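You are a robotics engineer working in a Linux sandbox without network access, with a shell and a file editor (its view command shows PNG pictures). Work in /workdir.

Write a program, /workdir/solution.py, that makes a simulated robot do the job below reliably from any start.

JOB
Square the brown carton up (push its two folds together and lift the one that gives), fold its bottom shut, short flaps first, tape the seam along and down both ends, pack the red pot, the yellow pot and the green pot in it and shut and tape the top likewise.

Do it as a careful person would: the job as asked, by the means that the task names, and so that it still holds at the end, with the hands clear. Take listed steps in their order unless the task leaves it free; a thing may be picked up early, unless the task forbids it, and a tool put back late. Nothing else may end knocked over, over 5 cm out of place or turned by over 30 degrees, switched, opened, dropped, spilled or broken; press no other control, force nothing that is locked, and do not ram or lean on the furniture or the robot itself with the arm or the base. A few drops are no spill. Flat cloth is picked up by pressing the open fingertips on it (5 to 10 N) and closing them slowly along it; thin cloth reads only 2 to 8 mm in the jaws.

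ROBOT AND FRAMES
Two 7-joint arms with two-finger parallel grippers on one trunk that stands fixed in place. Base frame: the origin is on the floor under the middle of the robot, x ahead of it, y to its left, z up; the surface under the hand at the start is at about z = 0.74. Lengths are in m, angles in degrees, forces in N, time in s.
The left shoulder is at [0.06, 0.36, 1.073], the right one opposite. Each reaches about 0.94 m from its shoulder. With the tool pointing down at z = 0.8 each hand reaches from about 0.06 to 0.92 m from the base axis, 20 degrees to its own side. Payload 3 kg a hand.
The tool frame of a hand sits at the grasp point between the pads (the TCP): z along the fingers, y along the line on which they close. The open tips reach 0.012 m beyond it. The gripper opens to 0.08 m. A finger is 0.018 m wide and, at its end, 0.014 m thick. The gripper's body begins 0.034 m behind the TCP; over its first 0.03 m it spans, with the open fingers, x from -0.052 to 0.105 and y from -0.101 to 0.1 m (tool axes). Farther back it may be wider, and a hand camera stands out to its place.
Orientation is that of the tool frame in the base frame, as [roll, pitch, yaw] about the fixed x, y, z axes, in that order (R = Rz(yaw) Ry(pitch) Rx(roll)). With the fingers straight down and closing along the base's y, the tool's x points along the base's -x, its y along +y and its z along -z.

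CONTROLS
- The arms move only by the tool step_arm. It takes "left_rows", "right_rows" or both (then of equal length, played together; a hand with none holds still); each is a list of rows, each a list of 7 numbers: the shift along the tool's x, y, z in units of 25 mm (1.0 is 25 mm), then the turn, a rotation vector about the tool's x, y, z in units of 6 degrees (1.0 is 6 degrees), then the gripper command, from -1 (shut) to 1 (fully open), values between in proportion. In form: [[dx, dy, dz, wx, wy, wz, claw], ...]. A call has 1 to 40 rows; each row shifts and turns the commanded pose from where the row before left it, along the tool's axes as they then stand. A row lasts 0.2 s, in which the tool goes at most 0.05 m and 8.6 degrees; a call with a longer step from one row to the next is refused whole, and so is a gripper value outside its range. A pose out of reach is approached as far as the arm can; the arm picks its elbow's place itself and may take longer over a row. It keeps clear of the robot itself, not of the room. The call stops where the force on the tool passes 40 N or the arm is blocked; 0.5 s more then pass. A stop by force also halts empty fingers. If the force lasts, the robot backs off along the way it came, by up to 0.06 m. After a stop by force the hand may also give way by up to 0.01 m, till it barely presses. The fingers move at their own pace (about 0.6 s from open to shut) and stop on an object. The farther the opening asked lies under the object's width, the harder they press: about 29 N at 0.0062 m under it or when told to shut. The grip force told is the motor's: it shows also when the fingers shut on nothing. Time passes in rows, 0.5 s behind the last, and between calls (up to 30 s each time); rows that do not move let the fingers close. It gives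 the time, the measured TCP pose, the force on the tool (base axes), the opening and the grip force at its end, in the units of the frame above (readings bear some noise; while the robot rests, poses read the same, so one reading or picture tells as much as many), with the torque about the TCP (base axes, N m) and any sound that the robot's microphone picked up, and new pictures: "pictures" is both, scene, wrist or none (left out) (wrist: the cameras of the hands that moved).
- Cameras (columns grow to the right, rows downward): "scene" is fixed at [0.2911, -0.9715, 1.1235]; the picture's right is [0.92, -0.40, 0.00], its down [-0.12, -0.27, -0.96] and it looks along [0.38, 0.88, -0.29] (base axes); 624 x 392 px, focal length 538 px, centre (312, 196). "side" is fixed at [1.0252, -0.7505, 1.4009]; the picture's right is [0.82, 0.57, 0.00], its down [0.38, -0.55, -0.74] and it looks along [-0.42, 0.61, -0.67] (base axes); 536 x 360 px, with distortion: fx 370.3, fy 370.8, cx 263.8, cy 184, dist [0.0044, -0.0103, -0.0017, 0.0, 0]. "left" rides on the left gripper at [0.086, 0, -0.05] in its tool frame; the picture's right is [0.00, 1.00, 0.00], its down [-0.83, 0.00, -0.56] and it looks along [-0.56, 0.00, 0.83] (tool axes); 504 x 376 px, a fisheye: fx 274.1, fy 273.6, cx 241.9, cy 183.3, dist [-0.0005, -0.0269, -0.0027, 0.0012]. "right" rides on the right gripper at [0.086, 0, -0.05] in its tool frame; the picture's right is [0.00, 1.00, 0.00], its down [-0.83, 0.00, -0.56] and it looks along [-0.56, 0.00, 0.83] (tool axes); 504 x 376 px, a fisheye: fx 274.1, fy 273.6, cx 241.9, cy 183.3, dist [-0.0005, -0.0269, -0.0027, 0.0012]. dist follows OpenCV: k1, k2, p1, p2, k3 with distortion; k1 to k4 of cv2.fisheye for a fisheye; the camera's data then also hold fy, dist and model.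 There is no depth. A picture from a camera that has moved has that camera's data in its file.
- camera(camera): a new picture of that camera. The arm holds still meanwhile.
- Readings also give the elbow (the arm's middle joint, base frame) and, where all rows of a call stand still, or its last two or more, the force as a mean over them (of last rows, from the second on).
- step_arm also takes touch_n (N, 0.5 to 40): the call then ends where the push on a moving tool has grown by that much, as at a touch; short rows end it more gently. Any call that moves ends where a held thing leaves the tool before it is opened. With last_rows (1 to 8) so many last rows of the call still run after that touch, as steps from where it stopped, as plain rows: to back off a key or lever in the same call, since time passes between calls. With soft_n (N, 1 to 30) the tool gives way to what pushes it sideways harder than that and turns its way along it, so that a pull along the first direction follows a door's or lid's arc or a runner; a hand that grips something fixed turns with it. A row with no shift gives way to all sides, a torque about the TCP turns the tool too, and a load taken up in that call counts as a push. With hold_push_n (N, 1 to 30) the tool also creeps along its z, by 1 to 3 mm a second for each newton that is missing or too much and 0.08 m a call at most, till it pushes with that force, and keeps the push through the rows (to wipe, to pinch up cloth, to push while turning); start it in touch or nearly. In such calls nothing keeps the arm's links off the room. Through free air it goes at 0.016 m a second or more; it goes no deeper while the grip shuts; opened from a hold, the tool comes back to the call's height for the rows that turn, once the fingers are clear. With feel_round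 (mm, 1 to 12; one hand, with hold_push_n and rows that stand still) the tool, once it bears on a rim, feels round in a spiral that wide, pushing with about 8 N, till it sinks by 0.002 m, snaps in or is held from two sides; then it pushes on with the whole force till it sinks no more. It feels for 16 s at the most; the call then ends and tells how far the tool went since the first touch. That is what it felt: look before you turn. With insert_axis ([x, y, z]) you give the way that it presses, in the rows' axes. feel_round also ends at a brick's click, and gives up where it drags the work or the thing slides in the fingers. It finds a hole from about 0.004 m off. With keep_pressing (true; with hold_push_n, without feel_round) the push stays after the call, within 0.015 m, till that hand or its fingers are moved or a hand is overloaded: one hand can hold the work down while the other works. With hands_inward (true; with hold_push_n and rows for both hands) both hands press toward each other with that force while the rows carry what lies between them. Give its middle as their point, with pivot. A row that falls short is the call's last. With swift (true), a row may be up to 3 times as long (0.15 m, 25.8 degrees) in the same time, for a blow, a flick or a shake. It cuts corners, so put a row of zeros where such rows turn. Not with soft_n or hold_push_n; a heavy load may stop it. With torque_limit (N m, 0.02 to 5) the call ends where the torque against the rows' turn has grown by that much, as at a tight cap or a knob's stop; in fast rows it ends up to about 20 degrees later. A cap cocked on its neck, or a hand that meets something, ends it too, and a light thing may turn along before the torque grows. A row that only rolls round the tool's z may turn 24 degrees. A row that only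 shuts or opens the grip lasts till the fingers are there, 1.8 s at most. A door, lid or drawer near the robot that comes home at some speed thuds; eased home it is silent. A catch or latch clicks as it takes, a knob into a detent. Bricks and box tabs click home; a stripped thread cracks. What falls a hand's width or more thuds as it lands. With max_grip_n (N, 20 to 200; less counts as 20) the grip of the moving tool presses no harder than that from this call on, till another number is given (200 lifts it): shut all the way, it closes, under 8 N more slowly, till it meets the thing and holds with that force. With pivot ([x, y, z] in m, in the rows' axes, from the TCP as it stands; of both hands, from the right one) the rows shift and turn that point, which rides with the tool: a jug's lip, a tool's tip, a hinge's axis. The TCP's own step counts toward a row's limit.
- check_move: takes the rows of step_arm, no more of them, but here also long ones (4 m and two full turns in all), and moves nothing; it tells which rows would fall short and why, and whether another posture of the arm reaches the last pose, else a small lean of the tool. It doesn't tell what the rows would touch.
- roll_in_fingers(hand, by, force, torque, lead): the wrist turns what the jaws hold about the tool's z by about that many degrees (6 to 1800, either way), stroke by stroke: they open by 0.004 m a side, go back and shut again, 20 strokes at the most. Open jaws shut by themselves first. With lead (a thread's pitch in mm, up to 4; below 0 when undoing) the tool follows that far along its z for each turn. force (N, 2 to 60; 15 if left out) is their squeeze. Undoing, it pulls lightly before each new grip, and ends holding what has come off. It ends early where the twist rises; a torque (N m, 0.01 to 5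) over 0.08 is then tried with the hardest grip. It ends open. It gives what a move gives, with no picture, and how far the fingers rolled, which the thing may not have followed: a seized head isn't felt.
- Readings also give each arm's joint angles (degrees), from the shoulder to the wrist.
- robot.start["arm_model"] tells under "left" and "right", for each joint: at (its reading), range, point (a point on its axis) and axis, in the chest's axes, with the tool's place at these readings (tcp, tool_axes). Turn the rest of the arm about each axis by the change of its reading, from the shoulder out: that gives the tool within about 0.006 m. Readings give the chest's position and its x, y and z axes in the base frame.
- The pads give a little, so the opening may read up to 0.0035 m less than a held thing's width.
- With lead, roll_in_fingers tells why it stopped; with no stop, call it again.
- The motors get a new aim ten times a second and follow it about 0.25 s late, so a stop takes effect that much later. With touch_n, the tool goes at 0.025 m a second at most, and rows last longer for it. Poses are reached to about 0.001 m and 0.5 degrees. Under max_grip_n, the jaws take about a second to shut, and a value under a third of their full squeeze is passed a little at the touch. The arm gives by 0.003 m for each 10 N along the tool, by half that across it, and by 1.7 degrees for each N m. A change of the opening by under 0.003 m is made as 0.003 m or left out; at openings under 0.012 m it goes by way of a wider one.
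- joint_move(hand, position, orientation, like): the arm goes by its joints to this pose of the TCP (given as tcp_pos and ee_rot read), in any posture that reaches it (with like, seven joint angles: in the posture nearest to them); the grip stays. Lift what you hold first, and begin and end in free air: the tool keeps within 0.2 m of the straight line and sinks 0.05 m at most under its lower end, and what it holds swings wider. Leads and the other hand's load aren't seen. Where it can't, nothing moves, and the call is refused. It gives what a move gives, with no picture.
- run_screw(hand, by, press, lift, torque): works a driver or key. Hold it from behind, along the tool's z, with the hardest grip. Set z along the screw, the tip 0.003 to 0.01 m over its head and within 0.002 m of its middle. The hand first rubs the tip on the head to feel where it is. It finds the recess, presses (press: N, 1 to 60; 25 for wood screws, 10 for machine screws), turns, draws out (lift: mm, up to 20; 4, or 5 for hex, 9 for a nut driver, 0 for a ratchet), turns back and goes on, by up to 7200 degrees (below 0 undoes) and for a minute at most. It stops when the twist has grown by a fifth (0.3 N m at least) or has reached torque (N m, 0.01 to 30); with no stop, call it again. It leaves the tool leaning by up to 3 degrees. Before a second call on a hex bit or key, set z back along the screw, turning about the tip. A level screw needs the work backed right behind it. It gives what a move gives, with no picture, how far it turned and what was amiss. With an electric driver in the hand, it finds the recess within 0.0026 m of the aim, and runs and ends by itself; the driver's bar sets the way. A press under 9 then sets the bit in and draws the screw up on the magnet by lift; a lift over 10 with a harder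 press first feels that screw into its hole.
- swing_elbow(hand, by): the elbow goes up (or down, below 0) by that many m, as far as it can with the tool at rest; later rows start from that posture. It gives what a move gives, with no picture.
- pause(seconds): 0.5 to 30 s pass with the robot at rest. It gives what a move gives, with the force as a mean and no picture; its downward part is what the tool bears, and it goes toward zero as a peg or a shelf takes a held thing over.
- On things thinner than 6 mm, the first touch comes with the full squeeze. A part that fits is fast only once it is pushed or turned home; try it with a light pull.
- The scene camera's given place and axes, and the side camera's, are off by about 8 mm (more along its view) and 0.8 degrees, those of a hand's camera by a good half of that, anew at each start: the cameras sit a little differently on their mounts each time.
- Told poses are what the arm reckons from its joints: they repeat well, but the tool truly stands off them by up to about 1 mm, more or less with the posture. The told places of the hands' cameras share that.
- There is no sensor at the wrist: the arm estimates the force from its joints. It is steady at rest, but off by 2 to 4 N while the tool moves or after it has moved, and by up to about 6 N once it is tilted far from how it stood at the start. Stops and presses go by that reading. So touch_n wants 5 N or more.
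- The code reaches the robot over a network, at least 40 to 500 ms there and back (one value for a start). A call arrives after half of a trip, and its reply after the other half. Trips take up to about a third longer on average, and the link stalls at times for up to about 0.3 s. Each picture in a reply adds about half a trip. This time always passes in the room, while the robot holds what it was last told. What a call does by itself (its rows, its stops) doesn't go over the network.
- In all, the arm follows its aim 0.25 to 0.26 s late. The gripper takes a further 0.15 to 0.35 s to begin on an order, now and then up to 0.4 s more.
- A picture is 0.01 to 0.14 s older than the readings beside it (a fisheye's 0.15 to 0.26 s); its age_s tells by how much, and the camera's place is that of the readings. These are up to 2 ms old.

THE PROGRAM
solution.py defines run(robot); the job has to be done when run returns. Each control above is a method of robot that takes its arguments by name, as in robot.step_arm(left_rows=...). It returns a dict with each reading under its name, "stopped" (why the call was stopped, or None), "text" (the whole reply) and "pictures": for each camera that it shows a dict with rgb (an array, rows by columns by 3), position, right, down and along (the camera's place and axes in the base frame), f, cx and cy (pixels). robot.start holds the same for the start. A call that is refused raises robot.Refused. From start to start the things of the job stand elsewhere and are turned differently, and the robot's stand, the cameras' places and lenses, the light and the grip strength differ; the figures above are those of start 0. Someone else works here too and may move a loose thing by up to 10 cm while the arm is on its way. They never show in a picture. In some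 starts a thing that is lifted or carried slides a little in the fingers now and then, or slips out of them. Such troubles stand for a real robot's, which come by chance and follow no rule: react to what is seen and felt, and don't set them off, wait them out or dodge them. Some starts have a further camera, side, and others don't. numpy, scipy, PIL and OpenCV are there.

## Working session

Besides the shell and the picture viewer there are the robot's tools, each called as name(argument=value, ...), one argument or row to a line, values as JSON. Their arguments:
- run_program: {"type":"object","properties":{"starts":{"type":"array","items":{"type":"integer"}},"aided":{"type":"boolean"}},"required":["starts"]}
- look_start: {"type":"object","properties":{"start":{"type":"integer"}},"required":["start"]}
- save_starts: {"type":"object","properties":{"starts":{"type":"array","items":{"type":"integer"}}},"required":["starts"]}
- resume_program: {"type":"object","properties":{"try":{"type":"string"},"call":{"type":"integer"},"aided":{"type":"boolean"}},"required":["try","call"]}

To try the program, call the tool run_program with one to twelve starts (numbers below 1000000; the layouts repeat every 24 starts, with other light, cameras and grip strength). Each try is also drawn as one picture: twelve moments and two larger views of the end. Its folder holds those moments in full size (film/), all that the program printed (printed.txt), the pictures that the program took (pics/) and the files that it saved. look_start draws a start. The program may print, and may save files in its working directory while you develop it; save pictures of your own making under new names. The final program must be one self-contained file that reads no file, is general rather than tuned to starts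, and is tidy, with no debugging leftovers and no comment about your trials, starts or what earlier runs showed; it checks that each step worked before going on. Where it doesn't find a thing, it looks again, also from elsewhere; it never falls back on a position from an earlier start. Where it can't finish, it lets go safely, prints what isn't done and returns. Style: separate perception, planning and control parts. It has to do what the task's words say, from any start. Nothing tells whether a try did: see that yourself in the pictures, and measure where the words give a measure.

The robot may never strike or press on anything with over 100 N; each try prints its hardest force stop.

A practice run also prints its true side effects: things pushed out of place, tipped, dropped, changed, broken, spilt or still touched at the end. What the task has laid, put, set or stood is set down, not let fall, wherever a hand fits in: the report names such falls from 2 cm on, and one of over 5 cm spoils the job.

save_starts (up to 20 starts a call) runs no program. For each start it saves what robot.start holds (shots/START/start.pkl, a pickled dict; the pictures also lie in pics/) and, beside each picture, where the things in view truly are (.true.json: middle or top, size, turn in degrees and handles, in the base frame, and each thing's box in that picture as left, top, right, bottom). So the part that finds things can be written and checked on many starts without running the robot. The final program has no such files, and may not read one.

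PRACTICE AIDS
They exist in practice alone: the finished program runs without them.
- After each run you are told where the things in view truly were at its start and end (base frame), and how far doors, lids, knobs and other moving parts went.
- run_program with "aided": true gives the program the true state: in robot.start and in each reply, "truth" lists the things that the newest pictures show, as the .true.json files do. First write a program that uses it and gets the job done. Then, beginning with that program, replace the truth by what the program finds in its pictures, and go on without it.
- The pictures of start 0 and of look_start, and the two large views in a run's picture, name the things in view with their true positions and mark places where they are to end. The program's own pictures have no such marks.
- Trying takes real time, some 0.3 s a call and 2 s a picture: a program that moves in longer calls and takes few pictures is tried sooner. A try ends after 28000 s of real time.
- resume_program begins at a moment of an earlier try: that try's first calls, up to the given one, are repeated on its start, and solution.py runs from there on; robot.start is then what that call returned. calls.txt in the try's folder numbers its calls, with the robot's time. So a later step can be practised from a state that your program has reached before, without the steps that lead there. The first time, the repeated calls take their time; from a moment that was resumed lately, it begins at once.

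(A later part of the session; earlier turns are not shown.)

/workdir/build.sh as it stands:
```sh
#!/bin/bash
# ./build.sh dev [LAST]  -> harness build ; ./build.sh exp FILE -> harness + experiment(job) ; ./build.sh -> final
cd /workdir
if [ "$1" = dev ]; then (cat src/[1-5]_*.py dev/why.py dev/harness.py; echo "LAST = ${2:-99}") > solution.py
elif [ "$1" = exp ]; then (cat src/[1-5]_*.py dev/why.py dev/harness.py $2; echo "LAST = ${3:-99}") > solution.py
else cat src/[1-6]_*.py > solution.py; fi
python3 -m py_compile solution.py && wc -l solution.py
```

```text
truly, parts that move: brown carton back bottom flap turns from 90 (shut) to 0 (open) degrees: 0 at the start, -5 to 90.6 on the way, 90 at the end; brown carton front bottom flap turns from 90 (shut) to 0 (open) degrees: 0 at the start, -4.8 to 90.7 on the way, 90 at the end; brown carton right bottom flap turns from 90 (shut) to 0 (open) degrees: -0 at the start, -0 to 165.6 on the way, 89.7 at the end; brown carton left bottom flap turns from 90 (shut) to 0 (open) degrees: 0 at the start, 0 to 160.1 on the way, 89.7 at the end; brown carton back wall turns from 90 (shut) to 0 (open) degrees: 178 at the start, 45 to 178 on the way, 90.1 at the end; brown carton right wall turns from 90 (shut) to 0 (open) degrees: 2 at the start, 2 to 135 on the way, 89.9 at the end; brown carton left wall turns from 90 (shut) to 0 (open) degrees: 2 at the start, 2 to 135 on the way, 89.9 at the end; brown carton back top flap turns from 90 (shut) to 0 (open) degrees: 0 at the start, -102.9 to 90.4 on the way, 90.2 at the end
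Trouble: a move was cut short: stopped (right hand): the held thing left the tool; the commanded pose is now the measured one.
The pots are packed, and the carton is taped at its bottom and its top.

start 135: the program ran to its end; ended at 1050 s after 543 calls; force stops 0; side effects: none; picture: runs/096_start135/film.png
truly, at the start (base frame, m): brown carton middle [0.678, -0.224, 0.742], turned -94.0 degrees; red pot middle [0.579, 0.12, 0.76], turned 61.0 degrees; brown carton inside top [0.634, -0.221, 0.818], turned -94.0 degrees; yellow pot middle [0.673, -0.028, 0.76], turned 68.0 degrees; green pot middle [0.666, 0.137, 0.76], turned 19.0 degrees; brown carton left bottom flap middle [0.596, -0.182, 0.748], turned to 0.0 degrees (shut 90.0, open 0.0); brown carton front bottom flap middle [0.59, -0.217, 0.742], turned to 0.0 degrees (shut 90.0, open 0.0); brown carton back bottom flap middle [0.578, -0.367, 0.751], turned to 0.0 degrees (shut 90.0, open 0.0); brown carton left wall middle [0.681, -0.189, 0.748], turned to 2.0 degrees (shut 90.0, open 0.0); brown carton right bottom flap middle [0.579, -0.402, 0.744], turned to -0.0 degrees (shut 90.0, open 0.0); brown carton back wall middle [0.667, -0.373, 0.751], turned to 178.0 degrees (shut 90.0, open 0.0); brown carton right wall middle [0.664, -0.409, 0.744], turned to 2.0 degrees (shut 90.0, open 0.0); brown carton left top flap middle [0.766, -0.196, 0.748], turned to 0.0 degrees (shut 90.0, open 0.0); brown carton front top flap middle [0.767, -0.231, 0.742], turned to 0.0 degrees (shut 90.0, open 0.0); brown carton back top flap middle [0.755, -0.38, 0.751], turned to 0.0 degrees (shut 90.0, open 0.0); brown carton right top flap middle [0.749, -0.415, 0.744], turned to -0.0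 degrees (shut 90.0, open 0.0)
truly, at the end (base frame, m): brown carton middle [0.638, 0.032, 0.792], turned -16.0 degrees; red pot middle [0.616, 0.008, 0.765], turned 154.0 degrees; brown carton inside top [0.616, -0.042, 0.748], turned -16.0 degrees; yellow pot middle [0.588, -0.082, 0.765], turned 114.0 degrees; green pot middle [0.636, -0.045, 0.766], turned 29.0 degrees; brown carton left top flap middle [0.547, -0.021, 0.839], turned to 90.6 degrees (shut 90.0, open 0.0); brown carton front top flap middle [0.627, -0.005, 0.843], turned to 90.3 degrees (shut 90.0, open 0.0); brown carton back top flap middle [0.607, -0.08, 0.843], turned to 90.2 degrees (shut 90.0, open 0.0); brown carton left wall middle [0.51, -0.011, 0.792], turned to 89.3 degrees (shut 90.0, open 0.0); brown carton back wall middle [0.596, -0.116, 0.792], turned to 90.7 degrees (shut 90.0, open 0.0); brown carton right top flap middle [0.688, -0.064, 0.839], turned to 90.4 degrees (shut 90.0, open 0.0); brown carton left bottom flap middle [0.547, -0.021, 0.745], turned to 89.7 degrees (shut 90.0, open 0.0); brown carton front bottom flap middle [0.627, -0.005, 0.742], turned to 90.0 degrees (shut 90.0, open 0.0); brown carton right wall middle [0.724, -0.074, 0.792], turned to 89.3 degrees (shut 90.0, open 0.0); brown carton back bottom flap middle [0.607, -0.08, 0.742], turned to 90.0 degrees (shut 90.0, open 0.0)
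truly, parts that move: brown carton left bottom flap turns from 90 (shut) to 0 (open) degrees: 0 at the start, 0 to 161.5 on the way, 89.7 at the end; brown carton front bottom flap turns from 90 (shut) to 0 (open) degrees: 0 at the start, -3.9 to 90.4 on the way, 90 at the end; brown carton back bottom flap turns from 90 (shut) to 0 (open) degrees: 0 at the start, -4.1 to 90.4 on the way, 90 at the end; brown carton left wall turns from 90 (shut) to 0 (open) degrees: 2 at the start, 2 to 135 on the way, 89.3 at the end; brown carton right bottom flap turns from 90 (shut) to 0 (open) degrees: -0 at the start, -0 to 162.6 on the way, 89.7 at the end; brown carton back wall turns from 90 (shut) to 0 (open) degrees: 178 at the start, 45 to 178 on the way, 90.7 at the end; brown carton right wall turns from 90 (shut) to 0 (open) degrees: 2 at the start, 2 to 135 on the way, 89.3 at the end; brown carton left top flap turns from 90 (shut) to 0 (open) degrees: 0 at the start, 0 to 164.5 on the way, 90.6 at the end
Trouble: a move was cut short: stopped in row 9 (left hand): the force on the tool changed by as much as was asked; the commanded pose now lies on the row's line, as far along as the tool got.
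Trouble: a move was cut short: stopped in row 9 (left hand): the held thing left the tool; the commanded pose is now the measured one.
The pots are packed, and the carton is taped at its bottom and its top.

start 136: the program ran to its end; ended at 844 s after 494 calls; force stops 0; side effects: none; picture: runs/096_start136/film.png
truly, at the start (base frame, m): brown carton middle [0.623, -0.221, 0.742], turned -85.0 degrees; red pot middle [0.622, -0.002, 0.76], turned 8.0 degrees; brown carton inside top [0.579, -0.225, 0.818], turned -85.0 degrees; yellow pot middle [0.816, -0.126, 0.76], turned 76.0 degrees; green pot middle [0.858, -0.017, 0.76], turned -109.0 degrees; brown carton back bottom flap middle [0.548, -0.378, 0.751], turned to 0.0 degrees (shut 90.0, open 0.0); brown carton right bottom flap middle [0.555, -0.413, 0.744], turned to -0.0 degrees (shut 90.0, open 0.0); brown carton front bottom flap middle [0.535, -0.229, 0.742], turned to 0.0 degrees (shut 90.0, open 0.0); brown carton back wall middle [0.636, -0.37, 0.751], turned to 178.0 degrees (shut 90.0, open 0.0); brown carton left bottom flap middle [0.535, -0.193, 0.748], turned to 0.0 degrees (shut 90.0, open 0.0); brown carton right wall middle [0.639, -0.406, 0.744], turned to 2.0 degrees (shut 90.0, open 0.0); brown carton left wall middle [0.62, -0.186, 0.748], turned to 2.0 degrees (shut 90.0, open 0.0); brown carton back top flap middle [0.725, -0.363, 0.751], turned to 0.0 degrees (shut 90.0, open 0.0); brown carton left top flap middle [0.705, -0.179, 0.748], turned to 0.0 degrees (shut 90.0, open 0.0); brown carton right top flap middle [0.724, -0.398, 0.744], turned to -0.0 degrees (shut 90.0, open 0.0); brown carton front top flap middle [0.712, -0.213, 0.742],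 turned to 0.0 degrees (shut 90.0, open 0.0)
truly, at the end (base frame, m): brown carton middle [0.623, -0.015, 0.792], turned -14.0 degrees; red pot middle [0.598, -0.039, 0.766], turned 100.0 degrees; brown carton inside top [0.604, -0.089, 0.748], turned -14.0 degrees; yellow pot middle [0.576, -0.131, 0.766], turned 125.0 degrees; green pot middle [0.619, -0.092, 0.765], turned -14.0 degrees; brown carton left top flap middle [0.534, -0.071, 0.839], turned to 90.0 degrees (shut 90.0, open 0.0); brown carton front top flap middle [0.614, -0.052, 0.843], turned to 90.3 degrees (shut 90.0, open 0.0); brown carton back top flap middle [0.596, -0.127, 0.843], turned to 90.2 degrees (shut 90.0, open 0.0); brown carton right top flap middle [0.676, -0.108, 0.839], turned to 90.2 degrees (shut 90.0, open 0.0); brown carton left wall middle [0.496, -0.062, 0.792], turned to 89.4 degrees (shut 90.0, open 0.0); brown carton back wall middle [0.586, -0.164, 0.792], turned to 90.6 degrees (shut 90.0, open 0.0); brown carton left bottom flap middle [0.534, -0.071, 0.745], turned to 89.7 degrees (shut 90.0, open 0.0); brown carton right wall middle [0.713, -0.117, 0.792], turned to 89.4 degrees (shut 90.0, open 0.0); brown carton front bottom flap middle [0.614, -0.052, 0.742], turned to 90.0 degrees (shut 90.0, open 0.0); brown carton back bottom flap middle [0.596, -0.127, 0.742], turned to 90.0 degrees (shut 90.0, open 0.0)
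truly, parts that move: brown carton back bottom flap turns from 90 (shut) to 0 (open) degrees: 0 at the start, -3.8 to 90.4 on the way, 90 at the end; brown carton right bottom flap turns from 90 (shut) to 0 (open) degrees: -0 at the start, -0 to 161.1 on the way, 89.7 at the end; brown carton front bottom flap turns from 90 (shut) to 0 (open) degrees: 0 at the start, -4 to 90.4 on the way, 90 at the end; brown carton back wall turns from 90 (shut) to 0 (open) degrees: 178 at the start, 45 to 178 on the way, 90.6 at the end; brown carton left bottom flap turns from 90 (shut) to 0 (open) degrees: 0 at the start, 0 to 163.6 on the way, 89.7 at the end; brown carton right wall turns from 90 (shut) to 0 (open) degrees: 2 at the start, 2 to 135 on the way, 89.4 at the end; brown carton left wall turns from 90 (shut) to 0 (open) degrees: 2 at the start, 2 to 135 on the way, 89.4 at the end; brown carton back top flap turns from 90 (shut) to 0 (open) degrees: 0 at the start, -104.2 to 90.4 on the way, 90.2 at the end
The pots are packed, and the carton is taped at its bottom and its top.

start 137: the program ran to its end; ended at 826 s after 462 calls; force stops 0; side effects: none; picture: runs/096_start137/film.png
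truly, at the start (base frame, m): brown carton middle [0.671, -0.167, 0.742], turned -92.0 degrees; red pot middle [0.55, 0.119, 0.76], turned -1.0 degrees; brown carton inside top [0.626, -0.165, 0.818], turned -92.0 degrees; yellow pot middle [0.502, -0.014, 0.76], turned 105.0 degrees; green pot middle [0.699, 0.071, 0.76], turned -85.0 degrees; brown carton back bottom flap middle [0.576, -0.313, 0.751], turned to 0.0 degrees (shut 90.0, open 0.0); brown carton right bottom flap middle [0.578, -0.348, 0.744], turned to -0.0 degrees (shut 90.0, open 0.0); brown carton back wall middle [0.665, -0.317, 0.751], turned to 178.0 degrees (shut 90.0, open 0.0); brown carton right wall middle [0.663, -0.352, 0.744], turned to 2.0 degrees (shut 90.0, open 0.0); brown carton front bottom flap middle [0.582, -0.163, 0.742], turned to 0.0 degrees (shut 90.0, open 0.0); brown carton left bottom flap middle [0.588, -0.128, 0.748], turned to 0.0 degrees (shut 90.0, open 0.0); brown carton back top flap middle [0.753, -0.32, 0.751], turned to 0.0 degrees (shut 90.0, open 0.0); brown carton right top flap middle [0.748, -0.355, 0.744], turned to -0.0 degrees (shut 90.0, open 0.0); red tape gun middle [0.668, -0.556, 0.769], turned -3.0 degrees; brown carton left wall middle [0.672, -0.132, 0.748], turned to 2.0 degrees (shut 90.0, open 0.0); brown carton front top flap middle [0.76, -0.171, 0.742], turned to 0.0 degrees (shut 90.0, open 0.0)
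truly, at the end (base frame, m): brown carton middle [0.576, 0.023, 0.792], turned -16.0 degrees; red pot middle [0.551, 0.0, 0.766], turned 31.0 degrees; brown carton inside top [0.556, -0.051, 0.748], turned -16.0 degrees; yellow pot middle [0.525, -0.089, 0.766], turned 106.0 degrees; green pot middle [0.569, -0.053, 0.765], turned -82.0 degrees; brown carton left top flap middle [0.485, -0.031, 0.839], turned to 90.0 degrees (shut 90.0, open 0.0); brown carton back top flap middle [0.545, -0.088, 0.843], turned to 90.2 degrees (shut 90.0, open 0.0); brown carton front top flap middle [0.566, -0.014, 0.843], turned to 90.3 degrees (shut 90.0, open 0.0); brown carton left wall middle [0.448, -0.021, 0.792], turned to 89.8 degrees (shut 90.0, open 0.0); brown carton back wall middle [0.535, -0.125, 0.792], turned to 90.2 degrees (shut 90.0, open 0.0); brown carton right top flap middle [0.627, -0.071, 0.839], turned to 90.0 degrees (shut 90.0, open 0.0); brown carton left bottom flap middle [0.485, -0.031, 0.745], turned to 89.7 degrees (shut 90.0, open 0.0); brown carton right wall middle [0.663, -0.081, 0.792], turned to 89.8 degrees (shut 90.0, open 0.0); brown carton back bottom flap middle [0.545, -0.088, 0.742], turned to 90.0 degrees (shut 90.0, open 0.0); brown carton front bottom flap middle [0.566, -0.014, 0.742], turned to 90.0 degrees (shut 90.0, open 0.0)
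truly, parts that move: brown carton back bottom flap turns from 90 (shut) to 0 (open) degrees: 0 at the start, -4.9 to 90.7 on the way, 90 at the end; brown carton right bottom flap turns from 90 (shut) to 0 (open) degrees: -0 at the start, -0 to 166.3 on the way, 89.7 at the end; brown carton back wall turns from 90 (shut) to 0 (open) degrees: 178 at the start, 45 to 178 on the way, 90.2 at the end; brown carton right wall turns from 90 (shut) to 0 (open) degrees: 2 at the start, 2 to 135 on the way, 89.8 at the end; brown carton front bottom flap turns from 90 (shut) to 0 (open) degrees: 0 at the start, -5.1 to 90.7 on the way, 90 at the end; brown carton left bottom flap turns from 90 (shut) to 0 (open) degrees: 0 at the start, 0 to 159.3 on the way, 89.7 at the end; brown carton back top flap turns from 90 (shut) to 0 (open) degrees: 0 at the start, -102.7 to 90.3 on the way, 90.2 at the end; brown carton right top flap turns from 90 (shut) to 0 (open) degrees: -0 at the start, -0 to 161.5 on the way, 90 at the end
The pots are packed, and the carton is taped at its bottom and its top.

start 138: the program ran to its end; ended at 784 s after 464 calls; force stops 0; side effects: none; picture: runs/096_start138/film.png
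truly, at the start (base frame, m): brown carton middle [0.709, -0.12, 0.742], turned -89.0 degrees; red pot middle [0.534, -0.024, 0.76], turned -10.0 degrees; brown carton inside top [0.665, -0.121, 0.818], turned -89.0 degrees; yellow pot middle [0.58, 0.102, 0.76], turned 163.0 degrees; green pot middle [0.693, 0.049, 0.76], turned -110.0 degrees; brown carton back bottom flap middle [0.624, -0.272, 0.751], turned to 0.0 degrees (shut 90.0, open 0.0); brown carton right bottom flap middle [0.628, -0.307, 0.744], turned to -0.0 degrees (shut 90.0, open 0.0); brown carton back wall middle [0.712, -0.27, 0.751], turned to 178.0 degrees (shut 90.0, open 0.0); brown carton right wall middle [0.713, -0.305, 0.744], turned to 2.0 degrees (shut 90.0, open 0.0); brown carton front bottom flap middle [0.62, -0.122, 0.742], turned to 0.0 degrees (shut 90.0, open 0.0); brown carton back top flap middle [0.801, -0.268, 0.751], turned to 0.0 degrees (shut 90.0, open 0.0); brown carton left bottom flap middle [0.624, -0.087, 0.748], turned to 0.0 degrees (shut 90.0, open 0.0); brown carton left wall middle [0.709, -0.085, 0.748], turned to 2.0 degrees (shut 90.0, open 0.0); red tape gun middle [0.685, -0.516, 0.769], turned 14.0 degrees; brown carton front top flap middle [0.798, -0.118, 0.742], turned to 0.0 degrees (shut 90.0, open 0.0); brown carton left top flap middle [0.793, -0.083, 0.748], turned to 0.0 degrees (shut 90.0, open 0.0)
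truly, at the end (base frame, m): brown carton middle [0.611, 0.027, 0.792], turned -17.0 degrees; red pot middle [0.585, 0.003, 0.766], turned -173.0 degrees; brown carton inside top [0.589, -0.047, 0.748], turned -17.0 degrees; yellow pot middle [0.559, -0.086, 0.765], turned 164.0 degrees; green pot middle [0.604, -0.051, 0.765], turned -110.0 degrees; brown carton left top flap middle [0.519, -0.026, 0.839], turned to 90.7 degrees (shut 90.0, open 0.0); brown carton front top flap middle [0.6, -0.01, 0.843], turned to 90.4 degrees (shut 90.0, open 0.0); brown carton back top flap middle [0.578, -0.084, 0.843], turned to 90.3 degrees (shut 90.0, open 0.0); brown carton left wall middle [0.482, -0.015, 0.792], turned to 89.7 degrees (shut 90.0, open 0.0); brown carton back wall middle [0.567, -0.121, 0.792], turned to 90.3 degrees (shut 90.0, open 0.0); brown carton right top flap middle [0.66, -0.068, 0.839], turned to 90.8 degrees (shut 90.0, open 0.0); brown carton left bottom flap middle [0.519, -0.026, 0.745], turned to 89.7 degrees (shut 90.0, open 0.0); brown carton right wall middle [0.696, -0.079, 0.792], turned to 89.7 degrees (shut 90.0, open 0.0); brown carton front bottom flap middle [0.6, -0.01, 0.742], turned to 90.0 degrees (shut 90.0, open 0.0); brown carton back bottom flap middle [0.578, -0.084, 0.742], turned to 90.0 degrees (shut 90.0, open 0.0)
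truly, parts that move: brown carton back bottom flap turns from 90 (shut) to 0 (open) degrees: 0 at the start, -3.4 to 90.4 on the way, 90 at the end; brown carton right bottom flap turns from 90 (shut) to 0 (open) degrees: -0 at the start, -0 to 160.3 on the way, 89.7 at the end; brown carton back wall turns from 90 (shut) to 0 (open) degrees: 178 at the start, 45 to 178 on the way, 90.3 at the end; brown carton right wall turns from 90 (shut) to 0 (open) degrees: 2 at the start, 2 to 135 on the way, 89.7 at the end; brown carton front bottom flap turns from 90 (shut) to 0 (open) degrees: 0 at the start, -3.6 to 90.4 on the way, 90 at the end; brown carton back top flap turns from 90 (shut) to 0 (open) degrees: 0 at the start, -103.5 to 90.5 on the way, 90.3 at the end; brown carton left bottom flap turns from 90 (shut) to 0 (open) degrees: 0 at the start, 0 to 162.7 on the way, 89.7 at the end; brown carton left wall turns from 90 (shut) to 0 (open) degrees: 2 at the start, 2 to 135 on the way, 89.7 at the end
The pots are packed, and the carton is taped at its bottom and its top.

start 139: the program ran to its end; ended at 919 s after 459 calls; force stops 0; side effects: none; picture: runs/096_start139/film.png
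truly, at the start (base frame, m): brown carton middle [0.761, -0.149, 0.742], turned -86.0 degrees; red pot middle [0.63, 0.024, 0.76], turned 41.0 degrees; brown carton inside top [0.716, -0.152, 0.818], turned -86.0 degrees; yellow pot middle [0.8, 0.103, 0.76], turned -142.0 degrees; green pot middle [0.728, 0.207, 0.76], turned -45.0 degrees; brown carton back bottom flap middle [0.682, -0.305, 0.751], turned to 0.0 degrees (shut 90.0, open 0.0); brown carton front bottom flap middle [0.672, -0.155, 0.742], turned to 0.0 degrees (shut 90.0, open 0.0); brown carton left bottom flap middle [0.674, -0.12, 0.748], turned to 0.0 degrees (shut 90.0, open 0.0); brown carton right bottom flap middle [0.688, -0.339, 0.744], turned to -0.0 degrees (shut 90.0, open 0.0); brown carton back wall middle [0.77, -0.299, 0.751], turned to 178.0 degrees (shut 90.0, open 0.0); brown carton left wall middle [0.758, -0.114, 0.748], turned to 2.0 degrees (shut 90.0, open 0.0); brown carton right wall middle [0.773, -0.334, 0.744], turned to 2.0 degrees (shut 90.0, open 0.0)
truly, at the end (base frame, m): brown carton middle [0.617, 0.028, 0.792], turned -12.0 degrees; red pot middle [0.592, 0.004, 0.766], turned 75.0 degrees; brown carton inside top [0.6, -0.047, 0.748], turned -12.0 degrees; yellow pot middle [0.571, -0.085, 0.766], turned 146.0 degrees; brown carton left top flap middle [0.529, -0.031, 0.839], turned to 90.2 degrees (shut 90.0, open 0.0); brown carton front top flap middle [0.609, -0.009, 0.843], turned to 90.3 degrees (shut 90.0, open 0.0); brown carton back top flap middle [0.594, -0.085, 0.843], turned to 90.2 degrees (shut 90.0, open 0.0); brown carton right top flap middle [0.673, -0.063, 0.839], turned to 90.3 degrees (shut 90.0, open 0.0); brown carton back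 wall middle [0.586, -0.122, 0.792], turned to 90.9 degrees (shut 90.0, open 0.0); brown carton left wall middle [0.492, -0.023, 0.792], turned to 89.1 degrees (shut 90.0, open 0.0); brown carton left bottom flap middle [0.529, -0.031, 0.745], turned to 89.7 degrees (shut 90.0, open 0.0); brown carton front bottom flap middle [0.609, -0.009, 0.742], turned to 90.0 degrees (shut 90.0, open 0.0); brown carton back bottom flap middle [0.594, -0.085, 0.742], turned to 90.0 degrees (shut 90.0, open 0.0)
truly, parts that move: brown carton back bottom flap turns from 90 (shut) to 0 (open) degrees: 0 at the start, -5.1 to 90.4 on the way, 90 at the end; brown carton front bottom flap turns from 90 (shut) to 0 (open) degrees: 0 at the start, -5.3 to 90.4 on the way, 90 at the end; brown carton left bottom flap turns from 90 (shut) to 0 (open) degrees: 0 at the start, 0 to 160.1 on the way, 89.7 at the end; brown carton right bottom flap turns from 90 (shut) to 0 (open) degrees: -0 at the start, -0 to 164.4 on the way, 89.7 at the end; brown carton back wall turns from 90 (shut) to 0 (open) degrees: 178 at the start, 45 to 178 on the way, 90.9 at the end; brown carton left wall turns from 90 (shut) to 0 (open) degrees: 2 at the start, 2 to 135 on the way, 89.1 at the end; brown carton right wall turns from 90 (shut) to 0 (open) degrees: 2 at the start, 2 to 135 on the way, 89.1 at the end; brown carton left top flap turns from 90 (shut) to 0 (open) degrees: 0 at the start, 0 to 160.7 on the way, 90.2 at the end
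The pots are packed, and the carton is taped at its bottom and its top.

start 140: the program ran to its end; ended at 820 s after 464 calls; force stops 0; side effects: none; picture: runs/096_start140/film.png
truly, at the start (base frame, m): brown carton middle [0.575, -0.123, 0.742], turned -95.0 degrees; red pot middle [0.797, 0.059, 0.76], turned -40.0 degrees; brown carton inside top [0.53, -0.119, 0.818], turned -95.0 degrees; yellow pot middle [0.685, 0.084, 0.76], turned 62.0 degrees; green pot middle [0.716, 0.256, 0.76], turned 83.0 degrees; brown carton back wall middle [0.563, -0.272, 0.751], turned to 178.0 degrees (shut 90.0, open 0.0); brown carton back top flap middle [0.651, -0.279, 0.751], turned to 0.0 degrees (shut 90.0, open 0.0); brown carton right wall middle [0.56, -0.308, 0.744], turned to 2.0 degrees (shut 90.0, open 0.0); brown carton left wall middle [0.577, -0.088, 0.748], turned to 2.0 degrees (shut 90.0, open 0.0); brown carton back bottom flap middle [0.474, -0.265, 0.751], turned to 0.0 degrees (shut 90.0, open 0.0); brown carton front top flap middle [0.663, -0.13, 0.742], turned to 0.0 degrees (shut 90.0, open 0.0); brown carton right top flap middle [0.645, -0.314, 0.744], turned to -0.0 degrees (shut 90.0, open 0.0); brown carton left top flap middle [0.662, -0.095, 0.748], turned to 0.0 degrees (shut 90.0, open 0.0); brown carton front bottom flap middle [0.486, -0.116, 0.742], turned to 0.0 degrees (shut 90.0, open 0.0); brown carton right bottom flap middle [0.475, -0.301, 0.744], turned to -0.0 degrees (shut 90.0, open 0.0); brown carton left bottom flap middle [0.493, -0.081, 0.748], turned to 0.0 degrees (shut 90.0, open 0.0)
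truly, at the end (base frame, m): brown carton middle [0.612, 0.025, 0.792], turned -14.0 degrees; red pot middle [0.59, 0.0, 0.765], turned -39.0 degrees; brown carton inside top [0.594, -0.049, 0.748], turned -14.0 degrees; green pot middle [0.609, -0.053, 0.765], turned 85.0 degrees; brown carton left top flap middle [0.523, -0.032, 0.839], turned to 90.2 degrees (shut 90.0, open 0.0); brown carton front top flap middle [0.603, -0.012, 0.843], turned to 90.3 degrees (shut 90.0, open 0.0); brown carton back top flap middle [0.587, -0.088, 0.843], turned to 90.3 degrees (shut 90.0, open 0.0); brown carton left wall middle [0.486, -0.024, 0.792], turned to 89.2 degrees (shut 90.0, open 0.0); brown carton back wall middle [0.578, -0.125, 0.792], turned to 90.8 degrees (shut 90.0, open 0.0); brown carton right top flap middle [0.666, -0.067, 0.839], turned to 90.3 degrees (shut 90.0, open 0.0); brown carton left bottom flap middle [0.523, -0.032, 0.745], turned to 89.7 degrees (shut 90.0, open 0.0); brown carton right wall middle [0.703, -0.076, 0.792], turned to 89.2 degrees (shut 90.0, open 0.0); brown carton front bottom flap middle [0.603, -0.012, 0.742], turned to 90.0 degrees (shut 90.0, open 0.0); brown carton back bottom flap middle [0.587, -0.088, 0.742], turned to 90.0 degrees (shut 90.0, open 0.0)
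truly, parts that move: brown carton back wall turns from 90 (shut) to 0 (open) degrees: 178 at the start, 45 to 178 on the way, 90.8 at the end; brown carton back top flap turns from 90 (shut) to 0 (open) degrees: 0 at the start, -103.4 to 90.4 on the way, 90.3 at the end; brown carton right wall turns from 90 (shut) to 0 (open) degrees: 2 at the start, 2 to 135 on the way, 89.2 at the end; brown carton left wall turns from 90 (shut) to 0 (open) degrees: 2 at the start, 2 to 135 on the way, 89.2 at the end; brown carton back bottom flap turns from 90 (shut) to 0 (open) degrees: 0 at the start, -4.5 to 90.4 on the way, 90 at the end; brown carton front top flap turns from 90 (shut) to 0 (open) degrees: 0 at the start, -101.8 to 90.4 on the way, 90.3 at the end; brown carton right top flap turns from 90 (shut) to 0 (open) degrees: -0 at the start, -0 to 162.1 on the way, 90.3 at the end; brown carton left top flap turns from 90 (shut) to 0 (open) degrees: 0 at the start, 0 to 160.9 on the way, 90.2 at the end
The pots are packed, and the carton is taped at its bottom and its top.

start 141: the program ran to its end; ended at 811 s after 458 calls; force stops 0; side effects: none; picture: runs/096_start141/film.png
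truly, at the start (base frame, m): brown carton middle [0.669, -0.215, 0.742], turned -115.0 degrees; red pot middle [0.812, 0.178, 0.76], turned 33.0 degrees; brown carton inside top [0.629, -0.196, 0.818], turned -115.0 degrees; yellow pot middle [0.673, 0.201, 0.76], turned -6.0 degrees; green pot middle [0.765, 0.04, 0.76], turned 2.0 degrees; brown carton back wall middle [0.605, -0.35, 0.751], turned to 178.0 degrees (shut 90.0, open 0.0); brown carton back bottom flap middle [0.525, -0.312, 0.751], turned to 0.0 degrees (shut 90.0, open 0.0); brown carton right bottom flap middle [0.513, -0.345, 0.744], turned to -0.0 degrees (shut 90.0, open 0.0); brown carton back top flap middle [0.685, -0.388, 0.751], turned to 0.0 degrees (shut 90.0, open 0.0); brown carton front bottom flap middle [0.589, -0.177, 0.742], turned to 0.0 degrees (shut 90.0, open 0.0); brown carton left wall middle [0.684, -0.183, 0.748], turned to 2.0 degrees (shut 90.0, open 0.0); brown carton front top flap middle [0.749, -0.253, 0.742], turned to 0.0 degrees (shut 90.0, open 0.0); brown carton left bottom flap middle [0.608, -0.147, 0.748], turned to 0.0 degrees (shut 90.0, open 0.0); brown carton left top flap middle [0.761, -0.22, 0.748], turned to 0.0 degrees (shut 90.0, open 0.0); red tape gun middle [0.704, -0.547, 0.769], turned 14.0 degrees
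truly, at the end (base frame, m): brown carton middle [0.639, 0.027, 0.792], turned -16.0 degrees; red pot middle [0.612, 0.003, 0.766], turned 153.0 degrees; brown carton inside top [0.618, -0.047, 0.748], turned -16.0 degrees; yellow pot middle [0.589, -0.088, 0.765], turned 30.0 degrees; green pot middle [0.633, -0.051, 0.765], turned 4.0 degrees; brown carton left top flap middle [0.547, -0.026, 0.839], turned to 90.7 degrees (shut 90.0, open 0.0); brown carton front top flap middle [0.629, -0.01, 0.843], turned to 90.4 degrees (shut 90.0, open 0.0); brown carton back top flap middle [0.608, -0.084, 0.843], turned to 90.3 degrees (shut 90.0, open 0.0); brown carton left wall middle [0.511, -0.016, 0.792], turned to 89.7 degrees (shut 90.0, open 0.0); brown carton back wall middle [0.597, -0.121, 0.792], turned to 90.3 degrees (shut 90.0, open 0.0); brown carton right top flap middle [0.689, -0.068, 0.839], turned to 90.6 degrees (shut 90.0, open 0.0); brown carton left bottom flap middle [0.547, -0.026, 0.745], turned to 89.7 degrees (shut 90.0, open 0.0); brown carton right wall middle [0.726, -0.078, 0.792], turned to 89.7 degrees (shut 90.0, open 0.0); brown carton front bottom flap middle [0.629, -0.01, 0.742], turned to 90.0 degrees (shut 90.0, open 0.0); brown carton back bottom flap middle [0.608, -0.084, 0.742], turned to 90.0 degrees (shut 90.0, open 0.0)
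truly, parts that move: brown carton back wall turns from 90 (shut) to 0 (open) degrees: 178 at the start, 45 to 178 on the way, 90.3 at the end; brown carton back bottom flap turns from 90 (shut) to 0 (open) degrees: 0 at the start, -4.3 to 90.4 on the way, 90 at the end; brown carton right bottom flap turns from 90 (shut) to 0 (open) degrees: -0 at the start, -0 to 159.7 on the way, 89.8 at the end; brown carton back top flap turns from 90 (shut) to 0 (open) degrees: 0 at the start, -102.8 to 90.4 on the way, 90.3 at the end; brown carton front bottom flap turns from 90 (shut) to 0 (open) degrees: 0 at the start, -4 to 90.5 on the way, 90 at the end; brown carton left wall turns from 90 (shut) to 0 (open) degrees: 2 at the start, 2 to 135 on the way, 89.7 at the end; brown carton front top flap turns from 90 (shut) to 0 (open) degrees: 0 at the start, -102.4 to 90.4 on the way, 90.4 at the end; brown carton left bottom flap turns from 90 (shut) to 0 (open) degrees: 0 at the start, 0 to 165.1 on the way, 89.7 at the end
Trouble: the yellow pot has moved.
The pots are packed, and the carton is taped at its bottom and its top.

start 142: the program ran to its end; ended at 1088 s after 553 calls; force stops 0; side effects: none; picture: runs/096_start142/film.png
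truly, at the start (base frame, m): brown carton middle [0.662, -0.113, 0.742], turned -107.0 degrees; red pot middle [0.629, 0.099, 0.76], turned 138.0 degrees; brown carton inside top [0.619, -0.1, 0.818], turned -107.0 degrees; yellow pot middle [0.727, 0.096, 0.76], turned 30.0 degrees; green pot middle [0.594, 0.21, 0.76], turned -144.0 degrees; brown carton back bottom flap middle [0.533, -0.23, 0.751], turned to 0.0 degrees (shut 90.0, open 0.0); brown carton right bottom flap middle [0.526, -0.264, 0.744], turned to -0.0 degrees (shut 90.0, open 0.0); brown carton back wall middle [0.617, -0.256, 0.751], turned to 178.0 degrees (shut 90.0, open 0.0); brown carton right wall middle [0.607, -0.29, 0.744], turned to 2.0 degrees (shut 90.0, open 0.0); brown carton front bottom flap middle [0.577, -0.087, 0.742], turned to 0.0 degrees (shut 90.0, open 0.0); brown carton back top flap middle [0.702, -0.282, 0.751], turned to 0.0 degrees (shut 90.0, open 0.0); brown carton right top flap middle [0.688, -0.315, 0.744], turned to -0.0 degrees (shut 90.0, open 0.0); brown carton left bottom flap middle [0.591, -0.054, 0.748], turned to 0.0 degrees (shut 90.0, open 0.0); brown carton left wall middle [0.672, -0.079, 0.748], turned to 2.0 degrees (shut 90.0, open 0.0); brown carton front top flap middle [0.747, -0.139, 0.742], turned to 0.0 degrees (shut 90.0, open 0.0); brown carton left top flap middle [0.753, -0.104, 0.748], turned to 0.0 degrees (shut 90.0, open 0.0)
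truly, at the end (base frame, m): brown carton middle [0.617, 0.026, 0.792], turned -15.0 degrees; red pot middle [0.594, 0.002, 0.765], turned 137.0 degrees; brown carton inside top [0.598, -0.048, 0.748], turned -15.0 degrees; yellow pot middle [0.571, -0.089, 0.766], turned 32.0 degrees; green pot middle [0.613, -0.051, 0.765], turned -148.0 degrees; red tape gun middle [0.696, -0.529, 0.769], turned 5.0 degrees; brown carton left top flap middle [0.528, -0.029, 0.839], turned to 90.0 degrees (shut 90.0, open 0.0); brown carton front top flap middle [0.607, -0.011, 0.843], turned to 90.3 degrees (shut 90.0, open 0.0); brown carton back top flap middle [0.591, -0.087, 0.843], turned to 90.2 degrees (shut 90.0, open 0.0); brown carton left wall middle [0.491, -0.02, 0.792], turned to 88.8 degrees (shut 90.0, open 0.0); brown carton right top flap middle [0.67, -0.068, 0.839], turned to 90.0 degrees (shut 90.0, open 0.0); leaflet middle [0.98, -0.275, 0.873], turned -91.0 degrees; brown carton back wall middle [0.581, -0.123, 0.792], turned to 91.2 degrees (shut 90.0, open 0.0); brown carton left bottom flap middle [0.528, -0.029, 0.745], turned to 89.7 degrees (shut 90.0, open 0.0); brown carton front bottom flap middle [0.607, -0.011, 0.742], turned to 90.0 degrees (shut 90.0, open 0.0); brown carton right wall middle [0.707, -0.077, 0.792], turned to 88.8 degrees (shut 90.0, open 0.0)
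truly, parts that move: brown carton back bottom flap turns from 90 (shut) to 0 (open) degrees: 0 at the start, -4.6 to 90.4 on the way, 90 at the end; brown carton right bottom flap turns from 90 (shut) to 0 (open) degrees: -0 at the start, -0 to 165.9 on the way, 89.7 at the end; brown carton back wall turns from 90 (shut) to 0 (open) degrees: 178 at the start, 45 to 178 on the way, 91.2 at the end; brown carton right wall turns from 90 (shut) to 0 (open) degrees: 2 at the start, 2 to 135 on the way, 88.8 at the end; brown carton front bottom flap turns from 90 (shut) to 0 (open) degrees: 0 at the start, -5.2 to 90.4 on the way, 90 at the end; brown carton back top flap turns from 90 (shut) to 0 (open) degrees: 0 at the start, -103.7 to 90.4 on the way, 90.2 at the end; brown carton right top flap turns from 90 (shut) to 0 (open) degrees: -0 at the start, -0 to 161 on the way, 90 at the end; brown carton left bottom flap turns from 90 (shut) to 0 (open) degrees: 0 at the start, 0 to 159.1 on the way, 89.7 at the end
Trouble: a move was cut short: stopped in row 3 (left hand): the held thing left the tool; the commanded pose is now the measured one.
Trouble: a move was cut short: stopped (left hand): the held thing left the tool; the commanded pose is now the measured one.
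Trouble: a move was cut short: stopped (right hand): the held thing left the tool; the commanded pose is now the measured one.
Trouble: a move was cut short: stopped in row 4 (right hand): the held thing left the tool; the commanded pose is now the measured one.
The pots are packed, and the carton is taped at its bottom and its top.

start 143: the program ran to its end; ended at 921 s after 576 calls; force stops 0; side effects: none; picture: runs/096_start143/film.png
truly, at the start (base frame, m): brown carton middle [0.664, -0.168, 0.742], turned -115.0 degrees; red pot middle [0.663, 0.096, 0.76], turned 27.0 degrees; brown carton inside top [0.624, -0.15, 0.818], turned -115.0 degrees; yellow pot middle [0.528, 0.113, 0.76], turned 0.0 degrees; green pot middle [0.705, 0.008, 0.76], turned -13.0 degrees; brown carton back bottom flap middle [0.52, -0.267, 0.751], turned to 0.0 degrees (shut 90.0, open 0.0); brown carton right bottom flap middle [0.509, -0.3, 0.744], turned to -0.0 degrees (shut 90.0, open 0.0); brown carton back wall middle [0.601, -0.304, 0.751], turned to 178.0 degrees (shut 90.0, open 0.0); brown carton front bottom flap middle [0.584, -0.131, 0.742], turned to 0.0 degrees (shut 90.0, open 0.0); brown carton left bottom flap middle [0.602, -0.101, 0.748], turned to 0.0 degrees (shut 90.0, open 0.0); brown carton back top flap middle [0.681, -0.342, 0.751], turned to 0.0 degrees (shut 90.0, open 0.0); brown carton left wall middle [0.679, -0.137, 0.748], turned to 2.0 degrees (shut 90.0, open 0.0); brown carton front top flap middle [0.745, -0.206, 0.742], turned to 0.0 degrees (shut 90.0, open 0.0); brown carton left top flap middle [0.756, -0.173, 0.748], turned to 0.0 degrees (shut 90.0, open 0.0)
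truly, at the end (base frame, m): brown carton middle [0.635, 0.027, 0.792], turned -15.0 degrees; red pot middle [0.612, 0.003, 0.765], turned 145.0 degrees; brown carton inside top [0.615, -0.047, 0.748], turned -15.0 degrees; yellow pot middle [0.586, -0.087, 0.766], turned 2.0 degrees; green pot middle [0.63, -0.05, 0.765], turned -8.0 degrees; brown carton left top flap middle [0.545, -0.028, 0.839], turned to 90.0 degrees (shut 90.0, open 0.0); brown carton front top flap middle [0.625, -0.01, 0.843], turned to 90.3 degrees (shut 90.0, open 0.0); brown carton back top flap middle [0.606, -0.085, 0.843], turned to 90.1 degrees (shut 90.0, open 0.0); brown carton left wall middle [0.508, -0.018, 0.792], turned to 89.6 degrees (shut 90.0, open 0.0); brown carton back wall middle [0.596, -0.122, 0.792], turned to 90.4 degrees (shut 90.0, open 0.0); brown carton right top flap middle [0.687, -0.067, 0.839], turned to 90.0 degrees (shut 90.0, open 0.0); brown carton left bottom flap middle [0.545, -0.028, 0.745], turned to 89.7 degrees (shut 90.0, open 0.0); brown carton front bottom flap middle [0.625, -0.01, 0.742], turned to 90.0 degrees (shut 90.0, open 0.0); brown carton back bottom flap middle [0.606, -0.085, 0.742], turned to 90.0 degrees (shut 90.0, open 0.0)
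truly, parts that move: brown carton back bottom flap turns from 90 (shut) to 0 (open) degrees: 0 at the start, -3.5 to 90.4 on the way, 90 at the end; brown carton right bottom flap turns from 90 (shut) to 0 (open) degrees: -0 at the start, -0 to 161.9 on the way, 89.7 at the end; brown carton back wall turns from 90 (shut) to 0 (open) degrees: 178 at the start, 45 to 178 on the way, 90.4 at the end; brown carton front bottom flap turns from 90 (shut) to 0 (open) degrees: 0 at the start, -3.5 to 90.3 on the way, 90 at the end; brown carton left bottom flap turns from 90 (shut) to 0 (open) degrees: 0 at the start, 0 to 162.2 on the way, 89.7 at the end; brown carton back top flap turns from 90 (shut) to 0 (open) degrees: 0 at the start, -103.3 to 90.3 on the way, 90.1 at the end; brown carton left wall turns from 90 (shut) to 0 (open) degrees: 2 at the start, 2 to 135 on the way, 89.6 at the end; brown carton front top flap turns from 90 (shut) to 0 (open) degrees: 0 at the start, -101.2 to 90.3 on the way, 90.3 at the end
Trouble: the green pot has moved.
Trouble: a move was cut short: stopped (left hand): the held thing left the tool; the commanded pose is now the measured one.
Trouble: a move was cut short: stopped (right hand): the held thing left the tool; the commanded pose is now the measured one.
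The pots are packed, and the carton is taped at its bottom and its top.
```

```bash
cd /workdir && cp solution.py /tmp/sol_before.py && ./build.sh && cmp solution.py /tmp/sol_before.py && echo same && wc -l solution.py && ls runs | tail -15 && ls runs/096_start142 runs/096_start142/film
```

```text
2129 solution.py
same
2129 solution.py
093_start121
094_start121
095_start121
096_start132
096_start133
096_start134
096_start135
096_start136
096_start137
096_start138
096_start139
096_start140
096_start141
096_start142
096_start143
runs/096_start142:
calls.txt
film
film.png
pics
printed.txt
solution.py

runs/096_start142/film:
00_0s.png
01_41s.png
02_80s.png
03_115s.png
04_165s.png
05_236s.png
06_383s.png
07_528s.png
08_687s.png
09_809s.png
10_950s.png
11_1088s.png
```

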